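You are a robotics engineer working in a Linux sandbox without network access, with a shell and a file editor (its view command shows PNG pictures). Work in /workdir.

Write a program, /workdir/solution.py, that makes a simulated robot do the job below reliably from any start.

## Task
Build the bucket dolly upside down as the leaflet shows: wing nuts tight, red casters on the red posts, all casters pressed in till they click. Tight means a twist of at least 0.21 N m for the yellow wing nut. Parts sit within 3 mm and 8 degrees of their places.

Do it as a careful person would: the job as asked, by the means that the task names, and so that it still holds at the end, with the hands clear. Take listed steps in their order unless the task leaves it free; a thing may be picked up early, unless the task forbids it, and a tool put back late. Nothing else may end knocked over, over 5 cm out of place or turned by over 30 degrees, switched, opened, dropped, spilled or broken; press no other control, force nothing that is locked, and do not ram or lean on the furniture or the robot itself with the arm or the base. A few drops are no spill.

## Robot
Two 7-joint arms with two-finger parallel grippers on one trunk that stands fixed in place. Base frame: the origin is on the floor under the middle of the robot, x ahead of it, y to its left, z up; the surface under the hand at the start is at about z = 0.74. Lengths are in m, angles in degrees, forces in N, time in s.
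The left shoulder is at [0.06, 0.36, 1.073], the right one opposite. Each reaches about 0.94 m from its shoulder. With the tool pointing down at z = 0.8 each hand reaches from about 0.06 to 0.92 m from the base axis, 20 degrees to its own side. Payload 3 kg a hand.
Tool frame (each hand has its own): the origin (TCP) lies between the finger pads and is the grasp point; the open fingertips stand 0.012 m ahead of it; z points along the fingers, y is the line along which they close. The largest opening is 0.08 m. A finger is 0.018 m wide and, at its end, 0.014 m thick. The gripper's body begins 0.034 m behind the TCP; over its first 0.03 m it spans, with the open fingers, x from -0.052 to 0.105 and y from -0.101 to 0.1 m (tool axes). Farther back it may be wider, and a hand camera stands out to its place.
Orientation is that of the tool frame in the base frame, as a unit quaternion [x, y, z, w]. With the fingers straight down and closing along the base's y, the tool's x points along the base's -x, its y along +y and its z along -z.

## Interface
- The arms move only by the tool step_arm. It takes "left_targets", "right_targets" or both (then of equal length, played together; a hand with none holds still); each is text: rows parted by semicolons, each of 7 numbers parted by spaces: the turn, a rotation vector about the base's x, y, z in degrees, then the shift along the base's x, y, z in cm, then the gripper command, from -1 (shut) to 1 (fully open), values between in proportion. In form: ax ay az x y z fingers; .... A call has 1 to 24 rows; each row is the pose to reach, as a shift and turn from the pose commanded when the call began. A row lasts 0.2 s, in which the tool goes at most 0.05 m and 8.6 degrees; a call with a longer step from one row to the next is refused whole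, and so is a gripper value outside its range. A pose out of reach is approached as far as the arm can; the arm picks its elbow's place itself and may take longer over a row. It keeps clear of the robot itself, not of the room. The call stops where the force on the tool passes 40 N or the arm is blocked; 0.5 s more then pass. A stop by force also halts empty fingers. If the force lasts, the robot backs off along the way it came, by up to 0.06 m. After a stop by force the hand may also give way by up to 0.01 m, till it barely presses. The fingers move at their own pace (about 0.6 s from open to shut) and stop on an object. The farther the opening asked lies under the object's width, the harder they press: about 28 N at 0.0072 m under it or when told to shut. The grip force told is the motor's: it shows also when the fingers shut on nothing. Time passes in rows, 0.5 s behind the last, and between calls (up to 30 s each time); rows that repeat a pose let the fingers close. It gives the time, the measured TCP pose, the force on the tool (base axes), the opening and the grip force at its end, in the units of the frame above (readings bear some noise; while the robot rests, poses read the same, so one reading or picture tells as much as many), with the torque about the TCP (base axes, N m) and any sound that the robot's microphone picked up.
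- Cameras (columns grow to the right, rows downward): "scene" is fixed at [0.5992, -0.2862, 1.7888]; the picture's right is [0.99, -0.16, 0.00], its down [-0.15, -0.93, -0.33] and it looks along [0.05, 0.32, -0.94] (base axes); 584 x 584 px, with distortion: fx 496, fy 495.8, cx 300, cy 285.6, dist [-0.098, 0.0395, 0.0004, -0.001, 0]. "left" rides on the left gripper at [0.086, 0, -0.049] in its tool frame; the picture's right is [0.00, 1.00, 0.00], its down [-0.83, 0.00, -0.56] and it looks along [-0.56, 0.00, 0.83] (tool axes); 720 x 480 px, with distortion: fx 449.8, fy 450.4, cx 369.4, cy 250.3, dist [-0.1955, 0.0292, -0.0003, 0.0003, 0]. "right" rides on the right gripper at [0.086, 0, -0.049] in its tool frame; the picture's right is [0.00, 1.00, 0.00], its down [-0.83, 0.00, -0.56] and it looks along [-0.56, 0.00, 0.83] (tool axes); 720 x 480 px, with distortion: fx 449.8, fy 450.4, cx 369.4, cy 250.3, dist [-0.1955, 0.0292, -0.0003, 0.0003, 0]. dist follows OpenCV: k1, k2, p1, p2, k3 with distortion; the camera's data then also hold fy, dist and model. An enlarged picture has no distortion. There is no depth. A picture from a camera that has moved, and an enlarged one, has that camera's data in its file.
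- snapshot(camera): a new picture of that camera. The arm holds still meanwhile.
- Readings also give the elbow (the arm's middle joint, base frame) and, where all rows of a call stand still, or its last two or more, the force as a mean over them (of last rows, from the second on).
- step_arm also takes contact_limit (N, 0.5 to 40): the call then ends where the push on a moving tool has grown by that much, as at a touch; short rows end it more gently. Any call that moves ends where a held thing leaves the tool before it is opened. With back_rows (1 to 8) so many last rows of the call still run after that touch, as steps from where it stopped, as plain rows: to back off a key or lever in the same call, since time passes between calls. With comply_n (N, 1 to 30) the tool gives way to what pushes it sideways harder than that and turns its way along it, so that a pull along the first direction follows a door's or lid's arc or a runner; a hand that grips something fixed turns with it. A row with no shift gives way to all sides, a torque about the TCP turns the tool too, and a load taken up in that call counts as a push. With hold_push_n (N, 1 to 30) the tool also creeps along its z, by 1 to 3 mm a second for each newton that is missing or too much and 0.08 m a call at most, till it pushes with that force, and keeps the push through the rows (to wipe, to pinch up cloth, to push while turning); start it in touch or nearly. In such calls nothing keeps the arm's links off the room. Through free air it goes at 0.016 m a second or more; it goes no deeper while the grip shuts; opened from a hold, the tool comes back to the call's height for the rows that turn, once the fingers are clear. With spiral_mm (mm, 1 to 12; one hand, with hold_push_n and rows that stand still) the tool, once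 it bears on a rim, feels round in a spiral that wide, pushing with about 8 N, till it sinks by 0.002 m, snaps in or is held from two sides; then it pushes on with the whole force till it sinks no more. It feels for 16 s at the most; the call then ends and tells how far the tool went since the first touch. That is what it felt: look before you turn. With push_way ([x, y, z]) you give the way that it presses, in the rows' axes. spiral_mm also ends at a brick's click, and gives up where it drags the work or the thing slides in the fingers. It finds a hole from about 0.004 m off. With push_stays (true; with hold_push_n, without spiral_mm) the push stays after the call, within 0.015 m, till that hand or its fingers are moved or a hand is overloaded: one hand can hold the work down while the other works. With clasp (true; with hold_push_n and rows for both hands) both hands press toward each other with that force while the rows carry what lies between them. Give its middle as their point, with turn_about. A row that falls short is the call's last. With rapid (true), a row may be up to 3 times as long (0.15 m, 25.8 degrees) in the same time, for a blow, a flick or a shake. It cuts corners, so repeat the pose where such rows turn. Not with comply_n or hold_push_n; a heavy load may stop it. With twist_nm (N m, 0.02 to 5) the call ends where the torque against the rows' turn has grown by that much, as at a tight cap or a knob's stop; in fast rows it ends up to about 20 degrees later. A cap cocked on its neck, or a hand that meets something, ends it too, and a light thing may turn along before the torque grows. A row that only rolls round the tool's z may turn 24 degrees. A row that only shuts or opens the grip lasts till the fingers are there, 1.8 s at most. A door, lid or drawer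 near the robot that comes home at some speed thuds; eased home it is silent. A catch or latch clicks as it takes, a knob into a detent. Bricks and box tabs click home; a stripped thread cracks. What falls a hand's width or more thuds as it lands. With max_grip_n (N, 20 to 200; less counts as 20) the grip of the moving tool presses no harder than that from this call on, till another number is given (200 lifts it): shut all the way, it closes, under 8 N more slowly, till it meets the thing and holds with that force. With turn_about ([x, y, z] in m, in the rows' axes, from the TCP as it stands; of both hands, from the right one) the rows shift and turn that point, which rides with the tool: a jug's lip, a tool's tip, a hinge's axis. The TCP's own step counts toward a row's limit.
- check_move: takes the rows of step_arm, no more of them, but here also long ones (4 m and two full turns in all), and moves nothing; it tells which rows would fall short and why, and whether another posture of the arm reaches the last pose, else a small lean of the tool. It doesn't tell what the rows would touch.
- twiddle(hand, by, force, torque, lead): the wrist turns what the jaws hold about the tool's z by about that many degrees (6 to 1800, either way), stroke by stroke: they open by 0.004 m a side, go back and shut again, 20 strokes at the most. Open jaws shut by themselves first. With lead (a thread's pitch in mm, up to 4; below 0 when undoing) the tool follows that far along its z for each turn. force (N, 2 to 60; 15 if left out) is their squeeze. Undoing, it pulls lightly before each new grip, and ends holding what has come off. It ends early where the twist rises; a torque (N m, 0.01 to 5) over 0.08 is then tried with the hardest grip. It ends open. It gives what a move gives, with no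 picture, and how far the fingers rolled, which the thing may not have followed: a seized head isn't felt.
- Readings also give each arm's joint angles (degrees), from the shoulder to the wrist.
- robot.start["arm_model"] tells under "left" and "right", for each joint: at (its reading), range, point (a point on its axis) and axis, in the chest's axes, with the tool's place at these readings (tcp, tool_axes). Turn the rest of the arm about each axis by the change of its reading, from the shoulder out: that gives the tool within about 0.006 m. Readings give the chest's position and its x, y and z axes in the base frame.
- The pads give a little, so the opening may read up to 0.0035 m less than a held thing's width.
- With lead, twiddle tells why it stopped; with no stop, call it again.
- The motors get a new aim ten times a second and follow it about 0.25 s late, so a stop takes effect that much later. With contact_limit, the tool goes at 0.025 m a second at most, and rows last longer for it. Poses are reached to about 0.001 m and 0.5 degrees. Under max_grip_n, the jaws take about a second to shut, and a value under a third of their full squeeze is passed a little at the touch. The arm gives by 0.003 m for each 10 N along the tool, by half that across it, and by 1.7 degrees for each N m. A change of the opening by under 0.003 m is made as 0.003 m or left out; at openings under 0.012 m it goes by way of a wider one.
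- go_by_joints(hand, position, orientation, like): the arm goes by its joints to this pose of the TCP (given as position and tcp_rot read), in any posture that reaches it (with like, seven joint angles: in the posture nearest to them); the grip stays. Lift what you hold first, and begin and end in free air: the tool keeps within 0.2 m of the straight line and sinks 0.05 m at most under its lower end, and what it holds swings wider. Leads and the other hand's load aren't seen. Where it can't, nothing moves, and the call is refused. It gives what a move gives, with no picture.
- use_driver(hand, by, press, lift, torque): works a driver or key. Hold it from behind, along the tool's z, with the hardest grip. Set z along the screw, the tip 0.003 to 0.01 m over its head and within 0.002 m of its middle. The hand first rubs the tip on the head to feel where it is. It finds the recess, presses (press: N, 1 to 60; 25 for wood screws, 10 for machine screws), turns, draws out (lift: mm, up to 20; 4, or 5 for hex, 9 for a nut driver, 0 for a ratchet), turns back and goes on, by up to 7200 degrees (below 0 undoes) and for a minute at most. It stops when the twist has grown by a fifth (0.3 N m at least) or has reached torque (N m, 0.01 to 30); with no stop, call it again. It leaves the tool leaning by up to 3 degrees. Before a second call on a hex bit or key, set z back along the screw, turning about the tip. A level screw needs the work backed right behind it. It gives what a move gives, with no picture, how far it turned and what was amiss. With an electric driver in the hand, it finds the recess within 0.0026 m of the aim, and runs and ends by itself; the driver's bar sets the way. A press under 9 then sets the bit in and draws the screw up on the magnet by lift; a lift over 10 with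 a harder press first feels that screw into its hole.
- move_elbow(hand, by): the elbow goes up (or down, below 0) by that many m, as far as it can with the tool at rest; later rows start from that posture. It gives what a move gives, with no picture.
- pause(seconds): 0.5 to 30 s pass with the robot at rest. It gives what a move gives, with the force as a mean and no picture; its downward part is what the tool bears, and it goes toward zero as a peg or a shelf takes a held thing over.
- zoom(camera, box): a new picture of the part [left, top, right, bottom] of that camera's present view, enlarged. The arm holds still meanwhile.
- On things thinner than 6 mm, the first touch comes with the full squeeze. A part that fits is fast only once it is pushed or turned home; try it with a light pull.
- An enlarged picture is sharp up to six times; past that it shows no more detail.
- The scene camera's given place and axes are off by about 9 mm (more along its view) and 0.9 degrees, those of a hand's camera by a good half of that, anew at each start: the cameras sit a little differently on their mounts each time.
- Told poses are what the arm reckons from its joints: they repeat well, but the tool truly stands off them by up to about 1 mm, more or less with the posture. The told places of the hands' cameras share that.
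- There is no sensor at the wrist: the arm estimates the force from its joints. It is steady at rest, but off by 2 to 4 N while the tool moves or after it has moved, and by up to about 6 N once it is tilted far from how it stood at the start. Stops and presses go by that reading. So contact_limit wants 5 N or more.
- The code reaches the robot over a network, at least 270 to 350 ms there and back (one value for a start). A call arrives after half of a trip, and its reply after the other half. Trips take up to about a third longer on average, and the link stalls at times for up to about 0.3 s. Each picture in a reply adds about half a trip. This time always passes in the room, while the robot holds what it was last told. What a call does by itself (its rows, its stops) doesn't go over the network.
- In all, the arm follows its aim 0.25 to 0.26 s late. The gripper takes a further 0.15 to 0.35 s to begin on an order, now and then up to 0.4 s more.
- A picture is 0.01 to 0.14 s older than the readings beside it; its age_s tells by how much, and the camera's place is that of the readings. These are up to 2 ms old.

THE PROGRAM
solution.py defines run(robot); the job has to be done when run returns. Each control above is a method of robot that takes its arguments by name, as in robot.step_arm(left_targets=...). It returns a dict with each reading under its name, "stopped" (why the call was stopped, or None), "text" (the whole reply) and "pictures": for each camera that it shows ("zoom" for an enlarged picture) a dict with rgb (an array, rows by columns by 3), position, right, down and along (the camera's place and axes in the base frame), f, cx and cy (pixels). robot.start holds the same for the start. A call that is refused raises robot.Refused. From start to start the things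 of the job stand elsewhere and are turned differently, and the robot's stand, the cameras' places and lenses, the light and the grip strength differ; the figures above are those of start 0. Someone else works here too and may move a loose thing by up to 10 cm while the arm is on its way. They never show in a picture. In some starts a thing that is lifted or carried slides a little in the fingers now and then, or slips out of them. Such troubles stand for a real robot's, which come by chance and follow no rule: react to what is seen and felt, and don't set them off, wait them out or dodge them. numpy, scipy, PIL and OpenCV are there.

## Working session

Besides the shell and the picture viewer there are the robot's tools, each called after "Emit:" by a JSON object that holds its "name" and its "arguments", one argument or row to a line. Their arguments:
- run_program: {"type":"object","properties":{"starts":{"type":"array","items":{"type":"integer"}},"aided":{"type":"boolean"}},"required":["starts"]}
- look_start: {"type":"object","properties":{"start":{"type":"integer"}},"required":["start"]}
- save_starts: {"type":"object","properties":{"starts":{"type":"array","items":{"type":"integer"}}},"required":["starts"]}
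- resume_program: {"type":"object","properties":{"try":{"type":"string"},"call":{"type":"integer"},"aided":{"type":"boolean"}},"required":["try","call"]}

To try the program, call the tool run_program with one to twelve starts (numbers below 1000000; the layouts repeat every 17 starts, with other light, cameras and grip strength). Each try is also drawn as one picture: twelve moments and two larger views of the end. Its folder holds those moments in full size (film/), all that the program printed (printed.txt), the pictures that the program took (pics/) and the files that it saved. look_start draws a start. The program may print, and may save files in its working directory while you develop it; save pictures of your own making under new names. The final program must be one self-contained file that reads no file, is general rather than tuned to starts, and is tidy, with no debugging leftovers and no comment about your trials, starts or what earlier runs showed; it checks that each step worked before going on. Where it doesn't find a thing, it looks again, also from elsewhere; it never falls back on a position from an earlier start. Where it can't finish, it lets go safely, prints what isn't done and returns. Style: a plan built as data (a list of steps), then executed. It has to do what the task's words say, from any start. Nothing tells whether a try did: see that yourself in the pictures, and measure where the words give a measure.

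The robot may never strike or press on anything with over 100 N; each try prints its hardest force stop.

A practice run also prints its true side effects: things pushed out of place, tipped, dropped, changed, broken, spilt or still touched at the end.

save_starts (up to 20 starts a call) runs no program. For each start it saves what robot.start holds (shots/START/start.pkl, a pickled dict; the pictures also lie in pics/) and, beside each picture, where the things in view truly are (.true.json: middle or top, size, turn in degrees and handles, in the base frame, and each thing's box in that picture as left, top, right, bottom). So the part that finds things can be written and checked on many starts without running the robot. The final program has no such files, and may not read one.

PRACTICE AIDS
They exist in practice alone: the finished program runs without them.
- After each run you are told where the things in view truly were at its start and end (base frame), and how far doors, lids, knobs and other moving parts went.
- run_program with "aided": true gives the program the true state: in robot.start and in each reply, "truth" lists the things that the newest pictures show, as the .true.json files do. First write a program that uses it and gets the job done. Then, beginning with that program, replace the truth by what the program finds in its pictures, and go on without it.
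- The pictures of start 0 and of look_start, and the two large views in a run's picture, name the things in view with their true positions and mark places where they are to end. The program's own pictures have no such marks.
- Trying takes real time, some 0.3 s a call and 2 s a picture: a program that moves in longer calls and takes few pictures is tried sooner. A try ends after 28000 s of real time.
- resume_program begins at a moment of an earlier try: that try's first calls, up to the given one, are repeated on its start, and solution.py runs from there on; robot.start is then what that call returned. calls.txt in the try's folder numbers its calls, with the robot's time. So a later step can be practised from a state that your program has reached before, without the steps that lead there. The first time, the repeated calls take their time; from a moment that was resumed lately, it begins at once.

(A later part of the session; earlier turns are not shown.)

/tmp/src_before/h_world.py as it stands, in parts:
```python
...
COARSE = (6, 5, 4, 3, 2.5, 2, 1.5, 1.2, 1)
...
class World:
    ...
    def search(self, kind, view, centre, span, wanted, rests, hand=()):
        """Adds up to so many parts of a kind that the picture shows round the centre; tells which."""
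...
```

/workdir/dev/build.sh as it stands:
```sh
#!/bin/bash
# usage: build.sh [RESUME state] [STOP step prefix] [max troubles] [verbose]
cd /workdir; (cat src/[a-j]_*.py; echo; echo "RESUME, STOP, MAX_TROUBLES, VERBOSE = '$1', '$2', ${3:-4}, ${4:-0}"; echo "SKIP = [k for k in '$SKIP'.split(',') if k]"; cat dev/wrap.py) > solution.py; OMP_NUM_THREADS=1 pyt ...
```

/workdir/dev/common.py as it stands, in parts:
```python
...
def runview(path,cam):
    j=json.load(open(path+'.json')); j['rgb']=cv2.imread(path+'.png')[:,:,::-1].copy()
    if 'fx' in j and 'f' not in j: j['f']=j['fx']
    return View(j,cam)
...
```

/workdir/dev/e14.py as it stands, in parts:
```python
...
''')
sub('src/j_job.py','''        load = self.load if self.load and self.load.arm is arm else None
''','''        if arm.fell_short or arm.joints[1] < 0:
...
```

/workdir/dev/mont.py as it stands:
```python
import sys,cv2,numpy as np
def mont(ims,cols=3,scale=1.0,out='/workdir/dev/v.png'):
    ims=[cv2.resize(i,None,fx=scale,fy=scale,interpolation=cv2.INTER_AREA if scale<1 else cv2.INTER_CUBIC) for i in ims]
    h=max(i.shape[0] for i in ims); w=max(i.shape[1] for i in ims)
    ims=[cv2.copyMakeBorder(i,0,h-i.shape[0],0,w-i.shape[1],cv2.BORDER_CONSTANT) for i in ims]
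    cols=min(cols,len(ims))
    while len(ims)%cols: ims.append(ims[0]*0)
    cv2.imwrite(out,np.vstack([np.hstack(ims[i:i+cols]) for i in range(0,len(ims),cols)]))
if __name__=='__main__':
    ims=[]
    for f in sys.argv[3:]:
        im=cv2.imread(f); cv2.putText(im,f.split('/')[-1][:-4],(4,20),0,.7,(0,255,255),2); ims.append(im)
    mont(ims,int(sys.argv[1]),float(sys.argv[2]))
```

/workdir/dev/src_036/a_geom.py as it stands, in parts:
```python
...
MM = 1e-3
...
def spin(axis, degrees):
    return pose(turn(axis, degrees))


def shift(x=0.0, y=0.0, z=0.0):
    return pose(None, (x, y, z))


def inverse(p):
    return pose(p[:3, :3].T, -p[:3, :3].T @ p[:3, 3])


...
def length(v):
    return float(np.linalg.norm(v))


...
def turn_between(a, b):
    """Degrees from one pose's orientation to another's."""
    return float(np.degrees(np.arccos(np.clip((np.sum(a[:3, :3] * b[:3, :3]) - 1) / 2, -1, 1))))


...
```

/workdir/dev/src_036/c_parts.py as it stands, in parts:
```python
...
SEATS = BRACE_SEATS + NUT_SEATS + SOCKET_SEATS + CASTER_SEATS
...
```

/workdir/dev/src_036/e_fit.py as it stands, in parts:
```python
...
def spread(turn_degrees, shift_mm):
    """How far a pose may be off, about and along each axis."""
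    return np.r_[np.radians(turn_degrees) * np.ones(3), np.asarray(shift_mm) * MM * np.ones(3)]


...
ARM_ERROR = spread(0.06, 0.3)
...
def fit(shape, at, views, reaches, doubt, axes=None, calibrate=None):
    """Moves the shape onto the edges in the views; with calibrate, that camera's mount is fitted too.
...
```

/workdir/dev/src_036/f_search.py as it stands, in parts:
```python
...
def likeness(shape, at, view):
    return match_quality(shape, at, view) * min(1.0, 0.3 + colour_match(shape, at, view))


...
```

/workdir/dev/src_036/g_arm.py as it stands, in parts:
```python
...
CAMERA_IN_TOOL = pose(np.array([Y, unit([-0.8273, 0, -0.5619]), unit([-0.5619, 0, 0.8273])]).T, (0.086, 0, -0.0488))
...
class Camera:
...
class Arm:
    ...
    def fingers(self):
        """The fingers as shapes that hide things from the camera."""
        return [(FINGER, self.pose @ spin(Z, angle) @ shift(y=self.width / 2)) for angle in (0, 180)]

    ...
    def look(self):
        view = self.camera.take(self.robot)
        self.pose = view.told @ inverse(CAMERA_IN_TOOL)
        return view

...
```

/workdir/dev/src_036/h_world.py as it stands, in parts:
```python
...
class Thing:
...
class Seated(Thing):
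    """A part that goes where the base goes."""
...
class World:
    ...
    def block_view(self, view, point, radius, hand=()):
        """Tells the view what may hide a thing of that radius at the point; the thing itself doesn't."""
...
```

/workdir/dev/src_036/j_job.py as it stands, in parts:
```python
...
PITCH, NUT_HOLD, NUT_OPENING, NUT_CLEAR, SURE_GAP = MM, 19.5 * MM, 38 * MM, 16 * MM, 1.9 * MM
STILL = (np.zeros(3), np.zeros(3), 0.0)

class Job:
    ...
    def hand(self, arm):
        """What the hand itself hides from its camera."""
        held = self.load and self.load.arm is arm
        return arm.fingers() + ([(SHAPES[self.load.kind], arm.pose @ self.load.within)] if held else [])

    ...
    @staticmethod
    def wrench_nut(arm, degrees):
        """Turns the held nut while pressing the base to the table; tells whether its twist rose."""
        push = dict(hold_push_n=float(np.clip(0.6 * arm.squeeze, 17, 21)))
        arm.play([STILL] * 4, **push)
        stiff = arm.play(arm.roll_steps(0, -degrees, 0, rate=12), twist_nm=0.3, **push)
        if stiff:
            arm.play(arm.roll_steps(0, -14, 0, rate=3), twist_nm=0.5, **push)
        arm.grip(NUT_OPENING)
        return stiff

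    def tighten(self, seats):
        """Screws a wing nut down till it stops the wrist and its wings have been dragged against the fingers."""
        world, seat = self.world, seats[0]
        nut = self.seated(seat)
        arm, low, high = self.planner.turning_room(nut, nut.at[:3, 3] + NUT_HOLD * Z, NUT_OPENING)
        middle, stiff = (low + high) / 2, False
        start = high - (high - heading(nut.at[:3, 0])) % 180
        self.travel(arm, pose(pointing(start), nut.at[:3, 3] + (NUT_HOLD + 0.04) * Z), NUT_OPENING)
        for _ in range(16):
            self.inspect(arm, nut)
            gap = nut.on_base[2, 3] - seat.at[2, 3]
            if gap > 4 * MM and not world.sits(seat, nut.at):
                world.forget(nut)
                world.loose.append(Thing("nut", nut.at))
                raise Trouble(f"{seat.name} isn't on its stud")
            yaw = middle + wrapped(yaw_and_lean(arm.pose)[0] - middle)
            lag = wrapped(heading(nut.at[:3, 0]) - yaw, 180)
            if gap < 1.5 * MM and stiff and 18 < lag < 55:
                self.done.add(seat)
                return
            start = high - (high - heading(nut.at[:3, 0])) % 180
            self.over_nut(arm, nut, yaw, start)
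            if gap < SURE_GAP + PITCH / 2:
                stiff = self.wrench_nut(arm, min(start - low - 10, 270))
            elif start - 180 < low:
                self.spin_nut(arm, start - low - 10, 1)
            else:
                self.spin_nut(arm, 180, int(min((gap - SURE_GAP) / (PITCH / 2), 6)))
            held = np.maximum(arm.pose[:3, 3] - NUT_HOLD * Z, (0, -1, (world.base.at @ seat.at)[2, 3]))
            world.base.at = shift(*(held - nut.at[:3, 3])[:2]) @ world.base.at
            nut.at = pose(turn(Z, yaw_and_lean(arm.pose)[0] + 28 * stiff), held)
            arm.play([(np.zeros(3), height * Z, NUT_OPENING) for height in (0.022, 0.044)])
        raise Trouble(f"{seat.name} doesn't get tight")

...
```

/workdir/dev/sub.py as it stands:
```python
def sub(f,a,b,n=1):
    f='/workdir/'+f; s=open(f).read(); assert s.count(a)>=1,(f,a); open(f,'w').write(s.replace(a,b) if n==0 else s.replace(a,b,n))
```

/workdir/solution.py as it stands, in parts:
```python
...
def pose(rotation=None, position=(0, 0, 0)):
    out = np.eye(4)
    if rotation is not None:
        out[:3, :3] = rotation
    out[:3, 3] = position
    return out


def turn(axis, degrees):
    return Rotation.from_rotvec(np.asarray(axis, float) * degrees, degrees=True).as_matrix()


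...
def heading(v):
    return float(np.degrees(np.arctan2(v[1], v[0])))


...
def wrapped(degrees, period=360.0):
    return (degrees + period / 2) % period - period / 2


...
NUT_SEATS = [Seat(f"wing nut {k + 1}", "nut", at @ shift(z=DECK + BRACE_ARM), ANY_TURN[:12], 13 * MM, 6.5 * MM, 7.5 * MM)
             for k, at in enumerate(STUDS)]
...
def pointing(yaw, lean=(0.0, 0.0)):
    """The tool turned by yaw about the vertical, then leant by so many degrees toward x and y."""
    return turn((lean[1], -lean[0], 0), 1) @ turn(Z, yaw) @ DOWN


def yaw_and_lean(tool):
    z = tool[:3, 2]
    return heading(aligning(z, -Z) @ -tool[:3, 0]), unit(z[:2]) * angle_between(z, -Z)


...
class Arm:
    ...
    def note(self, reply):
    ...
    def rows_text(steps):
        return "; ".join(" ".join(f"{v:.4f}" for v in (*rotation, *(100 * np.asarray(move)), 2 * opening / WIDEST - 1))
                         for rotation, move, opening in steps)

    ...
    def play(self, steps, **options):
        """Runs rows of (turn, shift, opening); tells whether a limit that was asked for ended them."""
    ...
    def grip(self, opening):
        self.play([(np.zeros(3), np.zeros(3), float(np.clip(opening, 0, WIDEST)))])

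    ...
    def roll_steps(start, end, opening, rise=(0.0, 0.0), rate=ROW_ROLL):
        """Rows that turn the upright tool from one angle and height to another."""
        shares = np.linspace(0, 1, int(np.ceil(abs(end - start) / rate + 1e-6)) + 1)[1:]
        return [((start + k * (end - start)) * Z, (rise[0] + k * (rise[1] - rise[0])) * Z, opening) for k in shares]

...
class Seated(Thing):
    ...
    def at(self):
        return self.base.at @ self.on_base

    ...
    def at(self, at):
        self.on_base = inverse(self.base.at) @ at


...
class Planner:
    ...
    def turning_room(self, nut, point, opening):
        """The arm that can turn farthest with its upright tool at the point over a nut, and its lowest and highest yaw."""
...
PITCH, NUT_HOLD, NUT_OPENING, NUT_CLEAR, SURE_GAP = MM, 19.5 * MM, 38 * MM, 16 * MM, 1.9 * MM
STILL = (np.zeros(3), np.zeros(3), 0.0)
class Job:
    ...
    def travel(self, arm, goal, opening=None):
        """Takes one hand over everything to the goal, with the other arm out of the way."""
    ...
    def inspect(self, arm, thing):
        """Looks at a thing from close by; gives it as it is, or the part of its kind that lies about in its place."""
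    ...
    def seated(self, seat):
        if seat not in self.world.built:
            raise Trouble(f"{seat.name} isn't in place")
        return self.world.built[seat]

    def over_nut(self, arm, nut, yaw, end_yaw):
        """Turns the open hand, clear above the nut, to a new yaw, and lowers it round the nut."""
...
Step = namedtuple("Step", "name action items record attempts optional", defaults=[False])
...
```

```bash
cd /workdir && cat > dev/probe_nut.py <<'EOF'

def _probe(self, seats):
    seat = seats[0]; nut = self.seated(seat)
    arm, low, high = self.planner.turning_room(nut, nut.at[:3, 3] + NUT_HOLD * Z, NUT_OPENING)
    mid = (low + high) / 2 - 30
    def aligned(about): return about + wrapped(heading(nut.at[:3, 0]) - about, 180)
    def rel(): return heading(nut.on_base[:3, 0])
    def up(): arm.play([(np.zeros(3), h * Z, NUT_OPENING) for h in (0.022, 0.044)])
    def yaw(about): return about + wrapped(yaw_and_lean(arm.pose)[0] - about)
    start = aligned(mid)
    self.travel(arm, pose(pointing(start), nut.at[:3, 3] + (NUT_HOLD + 0.04) * Z), NUT_OPENING)
    self.inspect(arm, nut); self.inspect(arm, nut); rel0 = rel(); y0 = aligned(start)
    print(seat.name, arm.name, "rel0", round(rel0, 1), "room", low, high, "start", y0)
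    self.over_nut(arm, nut, start, y0)
    push = dict(hold_push_n=18)
    arm.play([STILL] * 4, **push)
    arm.play(arm.roll_steps(0, 80, 0, rate=6), **push)
    arm.grip(NUT_OPENING)
    nut.at = pose(turn(Z, y0 + 70), nut.at[:3, 3]); up()
    self.inspect(arm, nut); self.inspect(arm, nut); rel1 = rel0 + wrapped(rel() - rel0 - 70, 180) + 70
    print("  undone to", round(rel1 - rel0, 1))
    here = yaw(y0 + 80); y1 = aligned(here)
    self.over_nut(arm, nut, here, y1)
    arm.play([STILL] * 4, **push)
    y1 = yaw(y1)
    for k in range(17):
        arm.play(arm.roll_steps(0, -5, 0, rate=3), **push)
        tz = []
        for _ in range(5):
            out = self.robot.step_arm(**{arm.name + "_targets": arm.rows_text([STILL])}, **push); arm.note(out)
            tz.append(out[arm.name + "_ft_torque"][2])
        print(f"  left of original {rel1 - rel0 + yaw(y1) - y1:6.1f}  Tz {np.mean(tz):+.2f} sd {np.std(tz):.2f} Fz {arm.force[2]:.0f} w {arm.width}")
    arm.grip(NUT_OPENING)
    nut.at = pose(turn(Z, yaw(y1) + 5), nut.at[:3, 3]); up()
    self.inspect(arm, nut); self.inspect(arm, nut)
    print("  retightened to", round(wrapped(rel() - rel0, 180), 1), "hand went to", round(rel1 - rel0 + yaw(y1) - y1, 1))
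    self.done.add(seat.name + "p")
Job.probe = _probe
_plan2 = make_plan
def make_plan(job):
    _plan2(job)
    return [Step("probe " + s.name, lambda items, s=s: job.probe([s]), [s.name + "p"], job.done, 1, optional=True) for s in NUT_SEATS]
EOF
dev/build.sh 039_start254/st/285.gz "" 10 && cat dev/probe_nut.py >> solution.py && python -c "import solution"
```

```text
built
```

Emit:
{"name": "resume_program", "arguments": {
  "try": "runs/039_start254",
  "call": 285
}}

```text
start 254: the program ran to its end; ended at 1106 s after 369 calls; force stops 0; side effects: none; picture: runs/040_start254/film.png
truly, at the start (base frame, m): dolly base middle [0.754, -0.058, 0.773], turned -90.0 degrees; three-armed brace middle [0.809, 0.22, 0.755], turned -90.0 degrees; white caster socket middle [0.83, 0.337, 0.756], turned -1.0 degrees; white caster socket middle [0.6, 0.22, 0.76], turned -90.0 degrees; white caster socket middle [0.6, 0.17, 0.76], turned -90.0 degrees; white caster socket middle [0.629, 0.273, 0.76], turned -23.0 degrees; white caster socket middle [0.585, 0.283, 0.76], turned -102.0 degrees; yellow wing nut middle [0.72, 0.29, 0.753], turned -48.0 degrees; yellow wing nut middle [0.641, 0.317, 0.749], turned -14.0 degrees; yellow wing nut middle [0.705, 0.17, 0.753], turned 0.0 degrees; grey caster middle [0.602, -0.298, 0.791], turned -90.0 degrees; red caster middle [0.693, -0.288, 0.76], turned 159.0 degrees; grey caster middle [0.676, -0.381, 0.756], turned -19.0 degrees; grey caster middle [0.794, -0.298, 0.791], turned -90.0 degrees; red caster middle [0.876, -0.271, 0.766], turned -177.0 degrees; grey socket tray middle [0.73, 0.22, 0.748], turned -90.0 degrees
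truly, at the end (base frame, m): dolly base middle [0.714, -0.076, 0.773], turned -94.0 degrees; three-armed brace middle [0.717, -0.077, 0.787], turned -94.0 degrees; white caster socket middle [0.83, 0.337, 0.756], turned -1.0 degrees; white caster socket middle [0.6, 0.22, 0.76], turned -90.0 degrees; white caster socket middle [0.6, 0.17, 0.76], turned -90.0 degrees; white caster socket middle [0.629, 0.273, 0.76], turned -23.0 degrees; white caster socket middle [0.585, 0.283, 0.76], turned -102.0 degrees; yellow wing nut middle [0.669, -0.124, 0.791], turned -76.0 degrees; yellow wing nut middle [0.759, -0.079, 0.791], turned -44.0 degrees; yellow wing nut middle [0.676, -0.023, 0.791], turned -22.0 degrees; grey caster middle [0.602, -0.298, 0.791], turned -90.0 degrees; red caster middle [0.693, -0.288, 0.76], turned 159.0 degrees; grey caster middle [0.676, -0.381, 0.756], turned -19.0 degrees; grey caster middle [0.794, -0.298, 0.791], turned -90.0 degrees; red caster middle [0.876, -0.271, 0.766], turned -177.0 degrees
 0.0145
  left of original  -13.4  Tz -0.17 sd 0.06 Fz 20 w 0.0145
  left of original  -18.0  Tz -0.23 sd 0.05 Fz 17 w 0.0146
  retightened to -0.1 hand went to -18.6
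wing nut 2 right rel0 73.1 room -76.46560156806338 223.5343984319366 start -20.619250325970413
  undone to 79.6
  left of original   74.8  Tz -0.17 sd 0.02 Fz 19 w 0.0148
  left of original   69.5  Tz -0.15 sd 0.03 Fz 18 w 0.0148
  left of original   64.7  Tz -0.23 sd 0.02 Fz 18 w 0.0148
  left of original   59.8  Tz -0.15 sd 0.02 Fz 19 w 0.0148
  left of original   54.7  Tz -0.38 sd 0.01 Fz 17 w 0.0148
  left of original   49.5  Tz -0.23 sd 0.01 Fz 18 w 0.0148
  left of original   44.6  Tz -0.41 sd 0.02 Fz 18 w 0.0148
  left of original   39.7  Tz -0.31 sd 0.01 Fz 17 w 0.0148
  left of original   34.6  Tz -0.23 sd 0.02 Fz 18 w 0.0148
  left of original   29.7  Tz -0.34 sd 0.01 Fz 18 w 0.0148
  left of original   24.4  Tz -0.33 sd 0.02 Fz 18 w 0.0148
  left of original   19.5  Tz -0.45 sd 0.02 Fz 18 w 0.0148
  left of original   14.6  Tz -0.26 sd 0.01 Fz 16 w 0.0148
  left of original    9.5  Tz -0.23 sd 0.05 Fz 17 w 0.0148
  left of original    4.6  Tz -0.18 sd 0.02 Fz 19 w 0.0148
  left of original   -0.4  Tz -0.19 sd 0.02 Fz 18 w 0.0148
  left of original   -5.6  Tz -0.24 sd 0.06 Fz 19 w 0.0146
  retightened to -1.7 hand went to -5.5
wing nut 3 right rel0 -159.7 room -83.70497031554788 216.29502968445212 start 106.28386826732068
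  undone to 61.6
  left of original   56.4  Tz -0.14 sd 0.02 Fz 18 w 0.0148
  left of original   51.7  Tz -0.21 sd 0.03 Fz 20 w 0.0148
  left of original   46.4  Tz -0.27 sd 0.01 Fz 19 w 0.0148
  left of original   41.2  Tz -0.41 sd 0.02 Fz 15 w 0.0148
  left of original   36.2  Tz -0.31 sd 0.03 Fz 21 w 0.0148
  left of original   31.5  Tz -0.30 sd 0.01 Fz 20 w 0.0148
  left of original   26.5  Tz -0.16 sd 0.02 Fz 17 w 0.0148
  left of original   21.6  Tz -0.10 sd 0.02 Fz 17 w 0.0148
  left of original   16.7  Tz -0.20 sd 0.02 Fz 20 w 0.0148
  left of original   11.7  Tz -0.28 sd 0.02 Fz 16 w 0.0148
  left of original    6.4  Tz -0.29 sd 0.03 Fz 16 w 0.0148
  left of original    1.4  Tz -0.28 sd 0.04 Fz 19 w 0.0146
  left of original   -3.6  Tz -0.07 sd 0.04 Fz 16 w 0.0145
  left of original   -8.5  Tz -0.22 sd 0.02 Fz 18 w 0.0145
  left of original  -13.4  Tz -0.28 sd 0.03 Fz 20 w 0.0145
  left of original  -18.3  Tz -0.19 sd 0.04 Fz 15 w 0.0146
  left of original  -23.3  Tz -0.11 sd 0.05 Fz 19 w 0.0145
  retightened to -3.0 hand went to -23.3
The dolly is built.
```

```bash
cd /workdir && cp dev/solution_036.py solution.py; cat > dev/nutrel.py <<'EOF'
import re,glob,sys
import numpy as np
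def w(a,p=180): return (a+p/2)%p-p/2
rows=[]
for f in sorted(sum((glob.glob(f'runs/{r}_start*/log.txt') for r in sys.argv[1:]),[])):
    cur=None; D={}
    for l in open(f):
        if l.startswith('=='):
            m=re.search(r'tighten wing nut (\d)',l); cur=m and int(m[1])
        elif cur:
            d=D.setdefault(cur,dict(seen=[],push=0))
            m=re.search(r'\| base \[.*\] yaw ([-\d.]+)',l)
            if m: by=float(m[1])
            m=re.search(r'seen nut q ([\d.]+) \[[^,]*, [^,]*, ([\d.]+)\] yaw ([-\d.]+).*hand yaw ([-\d.]+)',l)
            if m: d['seen'].append((float(m[3])-by,float(m[2]),w(float(m[3])-float(m[4])),by))
            m=re.search(r"'hold_push_n': ([\d.]+)",l)
            if m: d['push']=float(m[1])
    out=[]
    for k,d in D.items():
        s=d['seen']
        if len(s)>1:
            out.append(f"{(s[-1][0]-s[0][0])%180:4.0f} dz{s[0][1]-s[-1][1]:4.1f} lag{s[-1][2]:3.0f} db{w(s[-1][3]-s[-2][3]):+5.1f}")
    print(f[5:17],f"{d['push']:.1f}" if D else '',' | '.join(out))
EOF
python dev/nutrel.py 035 039; head -c 3000 runs/040_start254/printed.txt | head -22; grep -n "def nut\|nut" src/c_parts.py
```

```text
035_start229 20.0  137 dz 6.5 lag 27 db -3.2 |  158 dz 6.7 lag 21 db -0.9 |  149 dz 6.3 lag 25 db -0.3
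035_start230 21.0  149 dz 6.3 lag 32 db -0.5 |  145 dz 6.0 lag 29 db -1.2 |  142 dz 6.2 lag 26 db -0.7
035_start231 21.0  158 dz 6.7 lag 25 db -0.4 |  143 dz 6.4 lag 32 db -0.9 |  139 dz 6.6 lag 31 db -0.5
035_start232 21.0  155 dz 6.0 lag 29 db -1.0 |  158 dz 5.8 lag 26 db -1.2 |  150 dz 5.7 lag 28 db -0.3
035_start233 17.2  156 dz 6.5 lag 31 db -0.8 |  156 dz 6.3 lag 22 db +0.2 |  155 dz 6.0 lag 28 db +0.4
035_start234 21.0  152 dz 5.6 lag 19 db -0.1 |  156 dz 5.8 lag 18 db +0.1 |  145 dz 5.7 lag 25 db -1.1
035_start235 20.0  144 dz 6.4 lag 26 db -2.2 |  153 dz 6.3 lag 28 db -1.1 |  142 dz 6.5 lag 31 db -0.5
035_start236 21.0  136 dz 6.1 lag 32 db -2.0 |  156 dz 6.5 lag 29 db -1.1 |  144 dz 6.1 lag 32 db -0.7
035_start237 21.0  155 dz 5.8 lag 27 db -1.2 |  135 dz 5.8 lag 31 db -1.2 |  140 dz 5.9 lag 28 db -0.2
035_start238 17.0  146 dz 6.0 lag 33 db -1.1 |  148 dz 5.6 lag 25 db -1.5 |  157 dz 5.6 lag 27 db +0.2
039_start249 20.6  154 dz 5.5 lag 26 db +0.0 |  138 dz 6.4 lag 34 db -2.1 |  148 dz 6.2 lag 33 db -1.0
039_start250 19.6  160 dz 6.6 lag 28 db -0.2 |  144 dz 6.0 lag 30 db -1.1 |  164 dz 6.4 lag 28 db +0.6
039_start251 17.0  149 dz 5.2 lag 30 db +0.8 |  136 dz 6.4 lag 32 db -3.8 |  156 dz 5.5 lag 26 db -0.8
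039_start252 21.0  158 dz 6.3 lag 19 db -0.2 |  158 dz 6.2 lag 23 db -0.6 |  138 dz 5.8 lag 27 db -2.3
039_start253 21.0  152 dz 6.4 lag 30 db -0.7 |  140 dz 6.2 lag 32 db -0.7 |  148 dz 6.3 lag 32 db -0.5
039_start254 21.0  154 dz 6.1 lag 24 db +0.0 |  164 dz 5.7 lag 20 db -0.8 |  154 dz 6.1 lag 20 db +0.1
039_start255 21.0  145 dz 6.0 lag 31 db -0.8 |  150 dz 5.8 lag 27 db +0.5 |  154 dz 5.9 lag 26 db -0.5
039_start256 18.7  148 dz 6.6 lag 33 db -1.1 |  146 dz 5.6 lag 28 db -1.6 |  141 dz 6.0 lag 26 db -1.3
039_start257 20.3  144 dz 6.0 lag 28 db -1.6 |  142 dz 6.1 lag 30 db -2.4 |  155 dz 6.4 lag 27 db -0.5
039_start258 21.0  158 dz 6.7 lag 30 db +0.4 |  156 dz 6.4 lag 23 db -0.5 |  145 dz 5.9 lag 27 db -0.9
wing nut 1 right rel0 -130.3 room -83.39273584497445 216.60726415502555 start -45.23681606401075
  undone to 66.8
  left of original   61.6  Tz -0.32 sd 0.01 Fz 18 w 0.0146
  left of original   56.8  Tz -0.13 sd 0.02 Fz 19 w 0.0146
  left of original   51.6  Tz -0.03 sd 0.03 Fz 18 w 0.0146
  left of original   46.7  Tz -0.17 sd 0.02 Fz 18 w 0.0146
  left of original   41.3  Tz -0.22 sd 0.02 Fz 18 w 0.0146
  left of original   36.7  Tz -0.32 sd 0.03 Fz 18 w 0.0146
  left of original   31.6  Tz -0.11 sd 0.00 Fz 17 w 0.0146
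  left of original   26.7  Tz -0.15 sd 0.07 Fz 17 w 0.0146
  left of original   21.7  Tz +0.03 sd 0.03 Fz 17 w 0.0146
  left of original   16.8  Tz -0.24 sd 0.02 Fz 19 w 0.0146
  left of original   11.8  Tz -0.18 sd 0.02 Fz 17 w 0.0146
  left of original    6.5  Tz -0.04 sd 0.04 Fz 20 w 0.0146
  left of original    1.6  Tz -0.06 sd 0.03 Fz 19 w 0.0148
  left of original   -3.4  Tz -0.17 sd 0.03 Fz 18 w 0.0146
  left of original   -8.3  Tz -0.11 sd 0.01 Fz 18 w 0.0145
  left of original  -13.4  Tz -0.17 sd 0.06 Fz 20 w 0.0145
  left of original  -18.0  Tz -0.23 sd 0.05 Fz 17 w 0.0146
  retightened to -0.1 hand went to -18.6
wing nut 2 right rel0 73.1 room -76.46560156806338 223.5343984319366 start -20.619250325970413
  undone to 79.6
34:def nut_shape():
71:          "brace": brace_shape(), "nut": nut_shape(), "socket": socket_shape(),
89:NUT_SEATS = [Seat(f"wing nut {k + 1}", "nut", at @ shift(z=DECK + BRACE_ARM), ANY_TURN[:12], 13 * MM, 6.5 * MM, 7.5 * MM)
142:def nut_kind():
167:KINDS = {"brace": brace_kind(), "socket": socket_kind(), "nut": nut_kind(),
```

```bash
cd /workdir; sed -n 286,355p src/h_world.py; sed -n 1,129p src/e_fit.py; cat runs/03[359]_start*/log.txt | grep "^  room" | awk '{print $4-$3}' | sort -n | uniq -c; sed -n 34,42p src/c_parts.py
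```

```text
        fitted = [fit(shape, at, [view], COARSE[3:], spread((1, 1, 15), 1)) for at in starts]
        return max(((likeness(shape, at, view), at) for at in fitted), key=lambda pair: pair[0])

    def look_in_seat(self, seat, view, hand=()):
        """Notes a part in an open seat if the picture shows one there."""
        shape = SHAPES[seat.kind]
        self.block_view(view, apply(self.base.at @ seat.at, shape.core), shape.radius, hand)
        quality, at = self.fit_in_seat(seat, view)
        if quality > SEEN and self.sits(seat, at):
            self.built[seat] = Seated(seat.kind, at, self.base)

    def note_seated(self, part):
        """Counts a loose part as built if it is in an open seat of its kind; gives that seat."""
        seat = next((seat for seat in self.open_seats(part.kind) if self.sits(seat, part.at)), None)
        if seat is not None:
            self.forget(part)
            self.built[seat] = Seated(part.kind, part.at, self.base)
        return seat

    def refit(self, thing, view, hand=()):
        """Fits a known thing anew to a close picture; tells how well it shows there."""
        self.block_view(view, thing.core, thing.shape.radius, hand)
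        if thing in self.trays:
            quality = self.settle_tray(thing, view, (4, 3, 2, 1.5))
            thing.balance(view, 0.5 * (quality > SEEN))
            return quality
        doubt = spread((0.02, 0.02, 2), (5, 5, 1)) if thing is self.base else doubt_of(thing.at)
        attempts = [(0, FINE, doubt, 0), (0, COARSE, doubt, 0)] + [(0, COARSE, spread(12, 8), 0.06)] * (thing is not self.base)
        attempts += [(angle, COARSE, doubt, 0.03) for angle in ((-1.5, 1.5, -3.5, 3.5) if thing is self.base else (-20, 20, -40, 40))]
        quality, best = 0.0, thing.at
        for k, (angle, reaches, doubt, handicap) in enumerate(attempts):
            if k < 2 or quality < 0.76:
                at = fit(thing.shape, pose(turn(Z, angle) @ thing.at[:3, :3], thing.at[:3, 3]), [view], reaches, doubt)
                quality, best = max((quality, best), (likeness(thing.shape, at, view) - handicap, at), key=lambda pair: pair[0])
        for seat in self.open_seats(thing.kind) if thing in self.loose else ():
            if quality < 0.76 and length((self.base.at @ seat.at - thing.at)[:3, 3]) < 0.015:
                quality, best = max((quality, best), self.fit_in_seat(seat, view), key=lambda pair: pair[0])
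        if quality > SEEN:
            thing.at = best
        return quality

    def pin_base(self, seat, view, hand):
        """Shifts the base to where the socket under a caster's seat shows in a close picture; tells whether it shows."""
        if seat not in CASTER_SEATS:
            return False
        shape, home = SHAPES["socket"], self.base.at @ BENEATH[seat].at
        self.block_view(view, apply(home, shape.core), shape.radius, hand)
        at = fit(shape, home, [view], COARSE, spread(0.02, (3, 3, 1)))
        if likeness(shape, at, view) < SURE:
            return False
        self.base.at = shift(*(at - home)[:3, 3]) @ self.base.at
        return True

    def in_sight(self, thing, view, hand=()):
        self.block_view(view, thing.core, thing.shape.radius, hand)
        return share_in_sight(thing, view)

    def review(self, view, hand):
        """Fits anew all that a close picture shows well; tells how well each fits."""
        view.blockers = list(hand)
        shown = [thing for thing in [self.base] + self.trays + self.loose
                 if share_in_sight(thing, view) > (0.7 if thing in self.loose else 0.1 if thing is self.base else 0.3)]
        return {thing: self.refit(thing, view, hand) for thing in shown}

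    def sits(self, seat, at):
        """Whether a part at this pose is in the seat, pressed or screwed home or not yet."""
        local = inverse(self.base.at @ seat.at) @ at
        askew = min(abs(wrapped(heading(local[:3, 0]) - angle)) for angle in seat.turns) if seat in BRACE_SEATS else 0
        return (length(local[:2, 3]) < 3.2 * MM and -2 * MM < local[2, 3] < seat.rests_at + 2.2 * MM
                and tilt(local) < (15 if seat in NUT_SEATS else 6) and askew < 5)

# ---------------------------------------------------------------- fitting shapes to the edges in pictures

Edges = namedtuple("Edges", "view index normal found weight in_frame")


def find_edges(view, shape, at, reach):
    """Looks across each visible edge of the shape, within reach (m), for its match in the picture."""
    index, outward = shape.seen_edges(apply(inverse(at), view.eye))
    points = apply(at, shape.points[index])
    pixels = view.pixels(points)
    keep = view.inside(pixels, 3)
    in_frame = keep.sum()
    keep[keep] = view.shows(points[keep])
    if keep.sum() < 8:
        return None
    index, outward, points, pixels = index[keep], outward[keep], points[keep], pixels[keep]
    step = view.pixels(points + 0.2 * MM * shape.along[index] @ at[:3, :3].T) - pixels
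    along = unit(step)
    normal = np.c_[along[:, 1], -along[:, 0]]
    off = np.sum((view.pixels(points + 0.2 * MM * outward @ at[:3, :3].T) - pixels) * normal, axis=1)
    normal[off < 0] *= -1
    size = view.pixel_size(points.mean(axis=0))
    span = float(np.clip(reach / size, 1.6, 40))
    offsets = np.arange(-int(span) - 3, int(span) + 4)
    line = pixels[:, None] + offsets[None, :, None] * normal[:, None]
    profile = sum(sample(view.smooth, line + k * along[:, None]) for k in (-1.5, 0, 1.5)) / 3
    change = np.linalg.norm(profile[:, 2:] - profile[:, :-2], axis=2)
    strength = change / (0.5 * profile[:, 1:-1].mean(axis=2) + 60)
    peak = (change[:, 1:-1] >= change[:, :-2]) & (change[:, 1:-1] > change[:, 2:])
    middle = offsets[2:-2]
    own = nearest(view.colours, line[:, :-4])[np.arange(len(index)), :, shape.colour[index]]
    fitting = np.where(outward.any(axis=1)[:, None], 0.35 + 0.65 * own, 1.0)
    merit = peak * np.sqrt(strength[:, 1:-1]) * fitting * np.exp(-0.5 * (middle / (0.7 * span)) ** 2)
    row, best = np.arange(len(index)), merit.argmax(axis=1)
    before, top, after = (change[row, best + k] for k in range(3))
    fine = np.clip(0.5 * (before - after) / np.minimum(before - 2 * top + after, -1e-6), -0.5, 0.5)
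    weight = peak[row, best] * np.clip((strength[row, best + 1] - 0.03) / 0.12, 0, 1) * fitting[row, best]
    foreshortening = np.clip(np.linalg.norm(step, axis=1) * size / (0.2 * MM), 0, 1)
    return Edges(view, index, normal, pixels + (middle[best] + fine)[:, None] * normal,
                 np.c_[weight * foreshortening, foreshortening], in_frame)


def edge_misses(edges, points, at):
    """Pixels from each model edge to its match, and their slopes for moves of the thing and of the camera."""
    view = edges.view
    to_camera = inverse(view.place) @ at
    local = apply(to_camera, points)
    pixels = view.pixels_of_local(local)
    slope = np.stack([np.sum((view.pixels_of_local(local + 1e-5 * axis) - pixels) * edges.normal, axis=1)
                      for axis in np.eye(3)], axis=1) / 1e-5
    own = slope @ to_camera[:3, :3]
    return (np.sum((edges.found - pixels) * edges.normal, axis=1),
            np.c_[np.cross(points, own), own], -np.c_[np.cross(local, slope), slope])


def spread(turn_degrees, shift_mm):
    """How far a pose may be off, about and along each axis."""
    return np.r_[np.radians(turn_degrees) * np.ones(3), np.asarray(shift_mm) * MM * np.ones(3)]


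UPRIGHT = spread((0.02, 0.02, 60), 50)
FIXED = spread(0.005, 0.01)
ARM_ERROR = spread(0.06, 0.3)
MOUNT_ERROR = spread(0.8, 8)
COARSE = (6, 5, 4, 3, 2.5, 2, 1.5, 1.2, 1)
FINE = (2, 1.5, 1.2, 1, 0.8)


def fit(shape, at, views, reaches, doubt, axes=None, calibrate=None):
    """Moves the shape onto the edges in the views; with calibrate, that camera's mount is fitted too.

    The doubt holds for the shape's middle, in the given axes (else the base frame's)."""
    frame = expected = pose(axes, apply(at, shape.middle))
    within = inverse(frame) @ at
    points = apply(within, shape.points)
    prior = np.r_[doubt, MOUNT_ERROR] ** -2.0
    for reach in reaches:
        matches = [e for e in (find_edges(v, shape, frame @ within, reach * MM) for v in views) if e is not None]
        for _ in range(3):
            normal = np.diag(prior)
            pull = -prior * np.r_[six_of(inverse(expected) @ frame), six_of(calibrate.mount if calibrate else pose())]
            for edges in matches:
                miss, by_thing, by_camera = edge_misses(edges, points[edges.index], frame)
                scale = max(0.8, 0.35 * reach * MM / edges.view.pixel_size(frame[:3, 3]))
                weight = edges.weight[:, 0] / (1 + (miss / scale) ** 2) ** 2 / (2 * scale) ** 2
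                slopes = np.c_[by_thing, by_camera * (edges.view.camera is calibrate), by_camera]
                h, g = slopes.T @ (slopes * weight[:, None]), slopes.T @ (weight * miss)
                gain = h[:12, 12:] @ np.linalg.inv(h[12:, 12:] + np.diag(edges.view.camera.shake ** -2.0))
                normal += h[:12, :12] - gain @ h[12:, :12]
                pull += g[:12] - gain @ g[12:]
            step = np.linalg.solve(normal, pull)
            frame = frame @ small_motion(step[:6])
            if calibrate:
                calibrate.mount = calibrate.mount @ small_motion(step[6:])
    return frame @ within


def reconcile(shape, poses, views):
    """From a thing's pose as each view of one camera alone gives it, finds that camera's mount and the one true pose."""
    points, camera = evenly(shape.points, 30), views[0].camera
    pixels = np.array([view.pixels(apply(at, points)) for at, view in zip(poses, views)])

    def placed(values):
        camera.mount = small_motion(values[:6] * MOUNT_ERROR)
        return shift(*values[6:9] * MM) @ poses[0] @ spin(Z, values[9])

    def misses(values):
        at = placed(values)
        return np.r_[(np.array([view.pixels(apply(at, points)) for view in views]) - pixels).ravel() / 3, values[:6]]

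    return placed(optimize.least_squares(misses, np.zeros(10)).x)


def edge_tally(shape, at, view, tolerance=0.6):
    """How many of the shape's edge points the picture shows within the tolerance (mm), should show, and frames."""
    size = view.pixel_size(at[:3, 3])
    limit = max(0.9, tolerance * MM / size)
    edges = find_edges(view, shape, at, 2 * limit * size)
    if edges is None:
        return 0.0, 0.0, 0
    miss = edge_misses(edges, shape.points[edges.index], at)[0]
    met = np.minimum(2 * edges.weight[:, 0], edges.weight[:, 1]) * np.exp(-0.5 * (miss / limit) ** 2)
    return met.sum(), edges.weight[:, 1].sum(), edges.in_frame


def match_quality(shape, at, view, tolerance=0.6):
    met, due, framed = edge_tally(shape, at, view, tolerance)
    return met / max(due, 0.4 * framed) if max(due, 0.4 * framed) > 15 else 0.0
     94 300
def nut_shape():
    wing = [(6.5, 1.7), (10.9, 1.7), (15, 8.7), (15, 18.3), (9, 18.3), (6.5, 12.3)]
    solids = [lathe([(8, 0), (8, 12.2)], "yellow"), bore(3.35, 12.3, "yellow")]
    return Shape(solids + [prism(wing, -1.95, 1.95, "yellow", spin(Z, a) @ spin(X, 90)) for a in (0, 180)], 1)


def socket_shape():
    return Shape([lathe([(8.3, 0), (9, 0.8), (9, 25)], "white"), lathe([(13, 25), (13, 31.8)], "white"),
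                  bore(5.5, 30.9, "white")], 1.3)
```

```bash
cd /workdir; cd dev && python - <<'EOF'
from sub import sub
sub('src/h_world.py', '''    def pin_base(self, seat, view, hand):
''', '''    def follow_base(self, pivot, view, hand):
        """Finds the base after it may have been dragged clockwise round the pivot; tells by how many degrees."""
        base, home = self.base, self.base.at
        self.block_view(view, base.core, base.shape.radius, hand)
        starts = [shift(*pivot) @ spin(Z, -angle) @ shift(*-pivot) @ home for angle in range(0, 25, 3)]
        fitted = [fit(base.shape, at, [view], COARSE, spread((0.02, 0.02, 2), (5, 5, 1))) for at in starts]
        base.at = max(fitted, key=lambda at: likeness(base.shape, at, view) - 0.002 * turn_between(at, home))
        return wrapped(heading(home[:3, 0]) - heading(base.at[:3, 0]))

    def pin_base(self, seat, view, hand):
''')
sub('src/j_job.py', '''    def wrench_nut(arm, degrees):
        """Turns the held nut while pressing the base to the table; tells whether its twist rose."""
        push = dict(hold_push_n=float(np.clip(0.6 * arm.squeeze, 17, 21)))
        arm.play([STILL] * 4, **push)
        stiff = arm.play(arm.roll_steps(0, -degrees, 0, rate=12), twist_nm=0.3, **push)
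        if stiff:
            arm.play(arm.roll_steps(0, -14, 0, rate=3), twist_nm=0.5, **push)
        arm.grip(NUT_OPENING)
        return stiff

    def tighten(self, seats):
        """Screws a wing nut down till it stops the wrist and its wings have been dragged against the fingers."""
''', '''    def wrench_nut(arm, degrees, snug):
        """Turns the held nut while pressing the base to the table; tells whether its twist rose.

        A snug nut slips in the fingers till its wings meet them, and is then drawn on by its wings."""
        push = dict(hold_push_n=float(np.clip(0.6 * arm.squeeze, 17, 21)))
        arm.play([STILL] * 4, **push)
        stiff = snug or arm.play(arm.roll_steps(0, -degrees, 0, rate=12), twist_nm=0.3, **push)
        if stiff:
            onward, twist = (WING_PLAY + DRAW_UP, 0.6) if snug else (14, 0.5)
            arm.play(arm.roll_steps(0, -onward, 0, rate=3), twist_nm=twist, **push)
        arm.grip(NUT_OPENING)
        return stiff

    def lift_off_nut(self, arm, seat, stiff):
        """Lifts the open hand and notes how it left the nut; tells how far a stiff nut took the base round."""
        world, nut = self.world, self.world.built[seat]
        held = np.maximum(arm.pose[:3, 3] - NUT_HOLD * Z, (0, -1, (world.base.at @ seat.at)[2, 3]))
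        world.base.at = shift(*(held - nut.at[:3, 3])[:2]) @ world.base.at
        nut.at = pose(turn(Z, yaw_and_lean(arm.pose)[0] + WING_PLAY * stiff), held)
        arm.play([(np.zeros(3), height * Z, NUT_OPENING) for height in (0.022, 0.044)])
        dragged = world.follow_base(held, arm.look(), self.hand(arm)) if stiff else 0.0
        nut.at = nut.at @ spin(Z, dragged)
        return dragged

    def tighten(self, seats):
        """Screws a wing nut down till it slips in the fingers, then on till it has gained a further angle or drags the base."""
''')
sub('src/j_job.py', '''        middle, stiff = (low + high) / 2, False
''', '''        middle, stiff, snug_at, dragged = (low + high) / 2, False, None, 0.0
''')
sub('src/j_job.py', '''        for _ in range(16):
            self.inspect(arm, nut)
''', '''        for _ in range(20):
            self.inspect(arm, nut)
''')
sub('src/j_job.py', '''            yaw = middle + wrapped(yaw_and_lean(arm.pose)[0] - middle)
            lag = wrapped(heading(nut.at[:3, 0]) - yaw, 180)
            if gap < 1.5 * MM and stiff and 18 < lag < 55:
                self.done.add(seat)
                return
            start = high - (high - heading(nut.at[:3, 0])) % 180
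            self.over_nut(arm, nut, yaw, start)
            if gap < SURE_GAP + PITCH / 2:
                stiff = self.wrench_nut(arm, min(start - low - 10, 270))
''', '''            yaw, wings = middle + wrapped(yaw_and_lean(arm.pose)[0] - middle), heading(nut.at[:3, 0])
            snug = gap < 1.5 * MM and stiff and 18 < wrapped(wings - yaw, 180) < 55
            if not snug or snug_at is None:
                snug_at = wings if snug else None
            if snug and (dragged > 2.5 or wrapped(snug_at - wings, 180) > 0.6 * DRAW_UP):
                self.done.add(seat)
                return
            start = high - (high - wings) % 180
            self.over_nut(arm, nut, yaw, start)
            if gap < SURE_GAP + PITCH / 2:
                stiff = self.wrench_nut(arm, min(start - low - 10, 270), snug)
''')
sub('src/j_job.py', '''            held = np.maximum(arm.pose[:3, 3] - NUT_HOLD * Z, (0, -1, (world.base.at @ seat.at)[2, 3]))
            world.base.at = shift(*(held - nut.at[:3, 3])[:2]) @ world.base.at
            nut.at = pose(turn(Z, yaw_and_lean(arm.pose)[0] + 28 * stiff), held)
            arm.play([(np.zeros(3), height * Z, NUT_OPENING) for height in (0.022, 0.044)])
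        raise''', '''            dragged = self.lift_off_nut(arm, seat, stiff)
        raise''')
sub('src/j_job.py', '''STILL = (''', '''WING_PLAY, DRAW_UP = 29, 15
STILL = (''')
EOF
cd /workdir; sed -n 1,40p dev/common.py; grep -n "def block_view" -A10 src/h_world.py
```

```text
import pickle,glob,os,sys,time
for _f in sorted(glob.glob(os.environ.get('SRC','/workdir/src')+'/[a-j]_*.py')): exec(compile(open(_f).read(),_f,'exec'))
from mont import mont
class Cam0:
    def __init__(s): s.cast=np.zeros(2); s.mount=np.eye(4); s.shake=ARM_ERROR
def loadview(path,cam):
    p=pickle.load(open(path+'.pkl','rb')); p['rgb']=cv2.imread(path+'.png')[:,:,::-1].copy()
    v=View(p,cam); v.meta=p; v.name=path.split('/')[-1]; return v
def overlay(v,items,scale=2,crop=True,found=None):
    im=cv2.resize(v.rgb[:,:,::-1],None,fx=scale,fy=scale,interpolation=cv2.INTER_CUBIC); allp=[]
    for sh,at in items:
        i,o=sh.seen_edges(apply(inverse(at),v.eye)); P=apply(at,sh.points[i])
        px=(v.pixels(P)+.5)*scale-.5; ok=v.inside(px/scale)
        allp.append(px[ok])
        for p in px[ok]: cv2.circle(im,(int(p[0]*16),int(p[1]*16)),12,(0,255,0),-1,cv2.LINE_AA,4)
    if crop and sum(len(a) for a in allp):
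        a=np.vstack(allp); lo=np.maximum(a.min(0)-25,0).astype(int); hi=(a.max(0)+25).astype(int); im=im[lo[1]:hi[1],lo[0]:hi[0]]
    return np.ascontiguousarray(im)
def fitsize(im,w=580,h=440):
    s=min(w/im.shape[1],h/im.shape[0]); return cv2.resize(im,None,fx=s,fy=s,interpolation=cv2.INTER_AREA if s<1 else cv2.INTER_CUBIC)
np.set_printoptions(precision=4,suppress=True,linewidth=200)
def basepose(t): return pose(turn(Z,t['yaw']),[*t['centre'][:2],.74])@shift(0,-.0128,0)
CAL=[12,12,10,8,6,5,4,4,3,3,2,2,1.5,1.5]
def dataset(d):
    class D: pass
    D.cams={k:Camera(k,ARM_ERROR) for k in 'lrs'}
    D.v={os.path.basename(f)[:-4]:None for f in glob.glob(d+'/*.pkl')}
    for n in D.v: D.v[n]=loadview(d+'/'+n,D.cams[n[0] if n[1] in 'bt' and n[0] in 'lr' else 's'])
    D.truth=D.v['full'].meta['truth']; return D
def desc(T): return f"{(T[:3,3]*1000).round(1)} yaw {heading(T[:3,0]):.2f}"
def fk(m,q):
    T=np.eye(4); out=[]
    for p,a,at,v in zip(m['point'],m['axis'],m['at'],q):
        p=np.array(p)+[0,0,1.073]; out.append((apply(T,p),T[:3,:3]@a)); T=T@shift(*p)@spin(unit(a),v-at)@shift(*-p)
    return out,T@pose(np.array(m['tool_axes']).T,np.array(m['tcp'])+[0,0,1.073])
import json
def runview(path,cam):
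    j=json.load(open(path+'.json')); j['rgb']=cv2.imread(path+'.png')[:,:,::-1].copy()
    if 'fx' in j and 'f' not in j: j['f']=j['fx']
    return View(j,cam)
159:    def block_view(self, view, point, radius, hand=()):
160-        """Tells the view what may hide a thing of that radius at the point; the thing itself doesn't."""
161-        view.blockers = list(hand)
162-        for thing in self.things():
163-            away = thing.core - point
164-            aside = length(np.cross(away, unit(view.eye - point)))
165-            if length(away) > 3 * MM and aside < radius + 1.3 * thing.shape.radius:
166-                view.blockers.append((thing.shape, thing.at))
167-
168-    def map_table(self, view):
169-        """Finds the table top by the colour round the base; tells which of its cells show something else."""
```

```bash
cd /workdir && cat > dev/t44.py <<'EOF'
from common import *
import re,gzip
from types import SimpleNamespace as NS
rng=np.random.default_rng(0)
for r in sys.argv[1:]:
    L=open(f'/workdir/runs/{r}/log.txt').read().split('\n')
    pics=sorted((p[:-5] for p in glob.glob(f'/workdir/runs/{r}/pics/*.json') if not os.path.basename(p).startswith('000') and 'true' not in p),key=lambda p:int(os.path.basename(p).split('_')[0]))
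    k=-1; cur=None; out=[]
    for l in L:
        if re.match(r'\s+#\d+ (snapshot|zoom)',l): k+=1
        if 'TROUBLE' in l: cur=None
        if l.startswith('=='):
            if cur:
                n=int(re.search(r'call (\d+)',l)[1]); s=pickle.load(gzip.open(f'/workdir/runs/{r}/st/{n}.gz'))
                side=0 if pics[k].endswith('left') else 1
                cam=Camera('x',ARM_ERROR); cam.mount=s['mounts'][side]; cam.cast=s['casts'][side]
                v=runview(pics[k],cam); tool=v.told@inverse(CAMERA_IN_TOOL)
                hand=Arm.fingers(NS(pose=tool,width=0.038)); names={x.name:x for x in SEATS}; res=[]
                for a in (0,rng.uniform(3,9),rng.uniform(9,20)):
                    w=World(); w.base=Thing('base',s['base']); w.trays=[Thing(*t) for t in s['trays']]; w.loose=[Thing(*t) for t in s['loose']]
                    for nm,at in s['built']: w.built[names[nm]]=Seated(names[nm].kind,w.base.at@at,w.base)
                    p=w.built[names[cur]].at[:3,3].copy()
                    w.base.at=shift(*rng.normal(0,.001,2))@shift(*p)@spin(Z,a)@shift(*-p)@w.base.at
                    t=time.process_time(); d=w.follow_base(p,v,hand); t=time.process_time()-t
                    res.append(f"{d-a:+.1f}/{length(w.base.at[:3,3]-s['base'][:3,3])*1e3:.1f}")
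                out.append(' '.join(res))
            m=re.search(r'tighten (wing nut \d)',l); cur=m and m[1]
    print(r,' | '.join(out),f'{t:.1f}s',flush=True)
EOF
cd dev; nproc; (OMP_NUM_THREADS=1 timeout 200 python t44.py 039_start{249,250,251,252,253} & OMP_NUM_THREADS=1 timeout 200 python t44.py 039_start{254,255,256,257,258}; wait)
```

```text
2
039_start249 +0.0/0.1 +0.0/0.1 +0.0/0.1 | -0.0/0.1 -0.0/0.1 -0.0/0.1 | +0.0/0.1 +0.0/0.1 +0.0/0.1 2.5s
039_start254 +0.0/0.1 +0.1/0.2 +0.1/0.2 | +0.0/0.1 +0.0/0.1 +0.0/0.1 | +0.0/0.1 +0.0/0.0 +0.0/0.0 2.2s
039_start250 +0.1/0.2 +0.0/0.2 +0.1/0.2 | +0.0/0.0 -0.0/0.0 +0.0/0.1 | -0.0/0.0 -0.0/0.1 -0.0/0.1 1.6s
039_start255 +0.1/0.3 +0.0/0.1 +0.0/0.1 | -0.0/0.1 -0.0/0.1 +0.0/0.1 | +0.0/0.1 +0.0/0.1 +0.0/0.1 1.9s
039_start251 -0.0/0.0 +0.0/0.0 +0.0/0.0 | +0.0/0.1 +0.0/0.1 +0.0/0.1 | +0.0/0.1 +0.0/0.0 -0.0/0.1 1.9s
039_start256 +0.0/0.0 -0.0/0.0 -0.0/0.0 | +0.0/0.0 +0.0/0.0 +0.0/0.1 | +0.0/0.1 -0.0/0.1 -0.0/0.1 1.5s
039_start252 +0.0/0.0 +0.0/0.0 +0.0/0.0 | +0.0/0.0 -0.0/0.0 -0.0/0.1 | -0.0/0.1 -0.0/0.1 -0.0/0.1 1.6s
039_start257 +0.0/0.0 +0.0/0.1 +0.0/0.2 | +0.0/0.0 -0.0/0.2 +0.0/0.1 | +0.0/0.0 +0.0/0.0 +0.0/0.1 1.8s
039_start253 +0.0/0.1 -0.0/0.0 +0.0/0.0 | +0.0/0.2 +0.0/0.2 +0.0/0.2 | +0.0/0.2 +0.0/0.2 +0.0/0.2 1.3s
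039_start258 +0.0/0.1 +0.0/0.1 +0.0/0.1 | +0.0/0.0 +0.0/0.1 -0.0/0.1 | +0.0/0.2 +0.0/0.0 +0.0/0.0 1.4s
```

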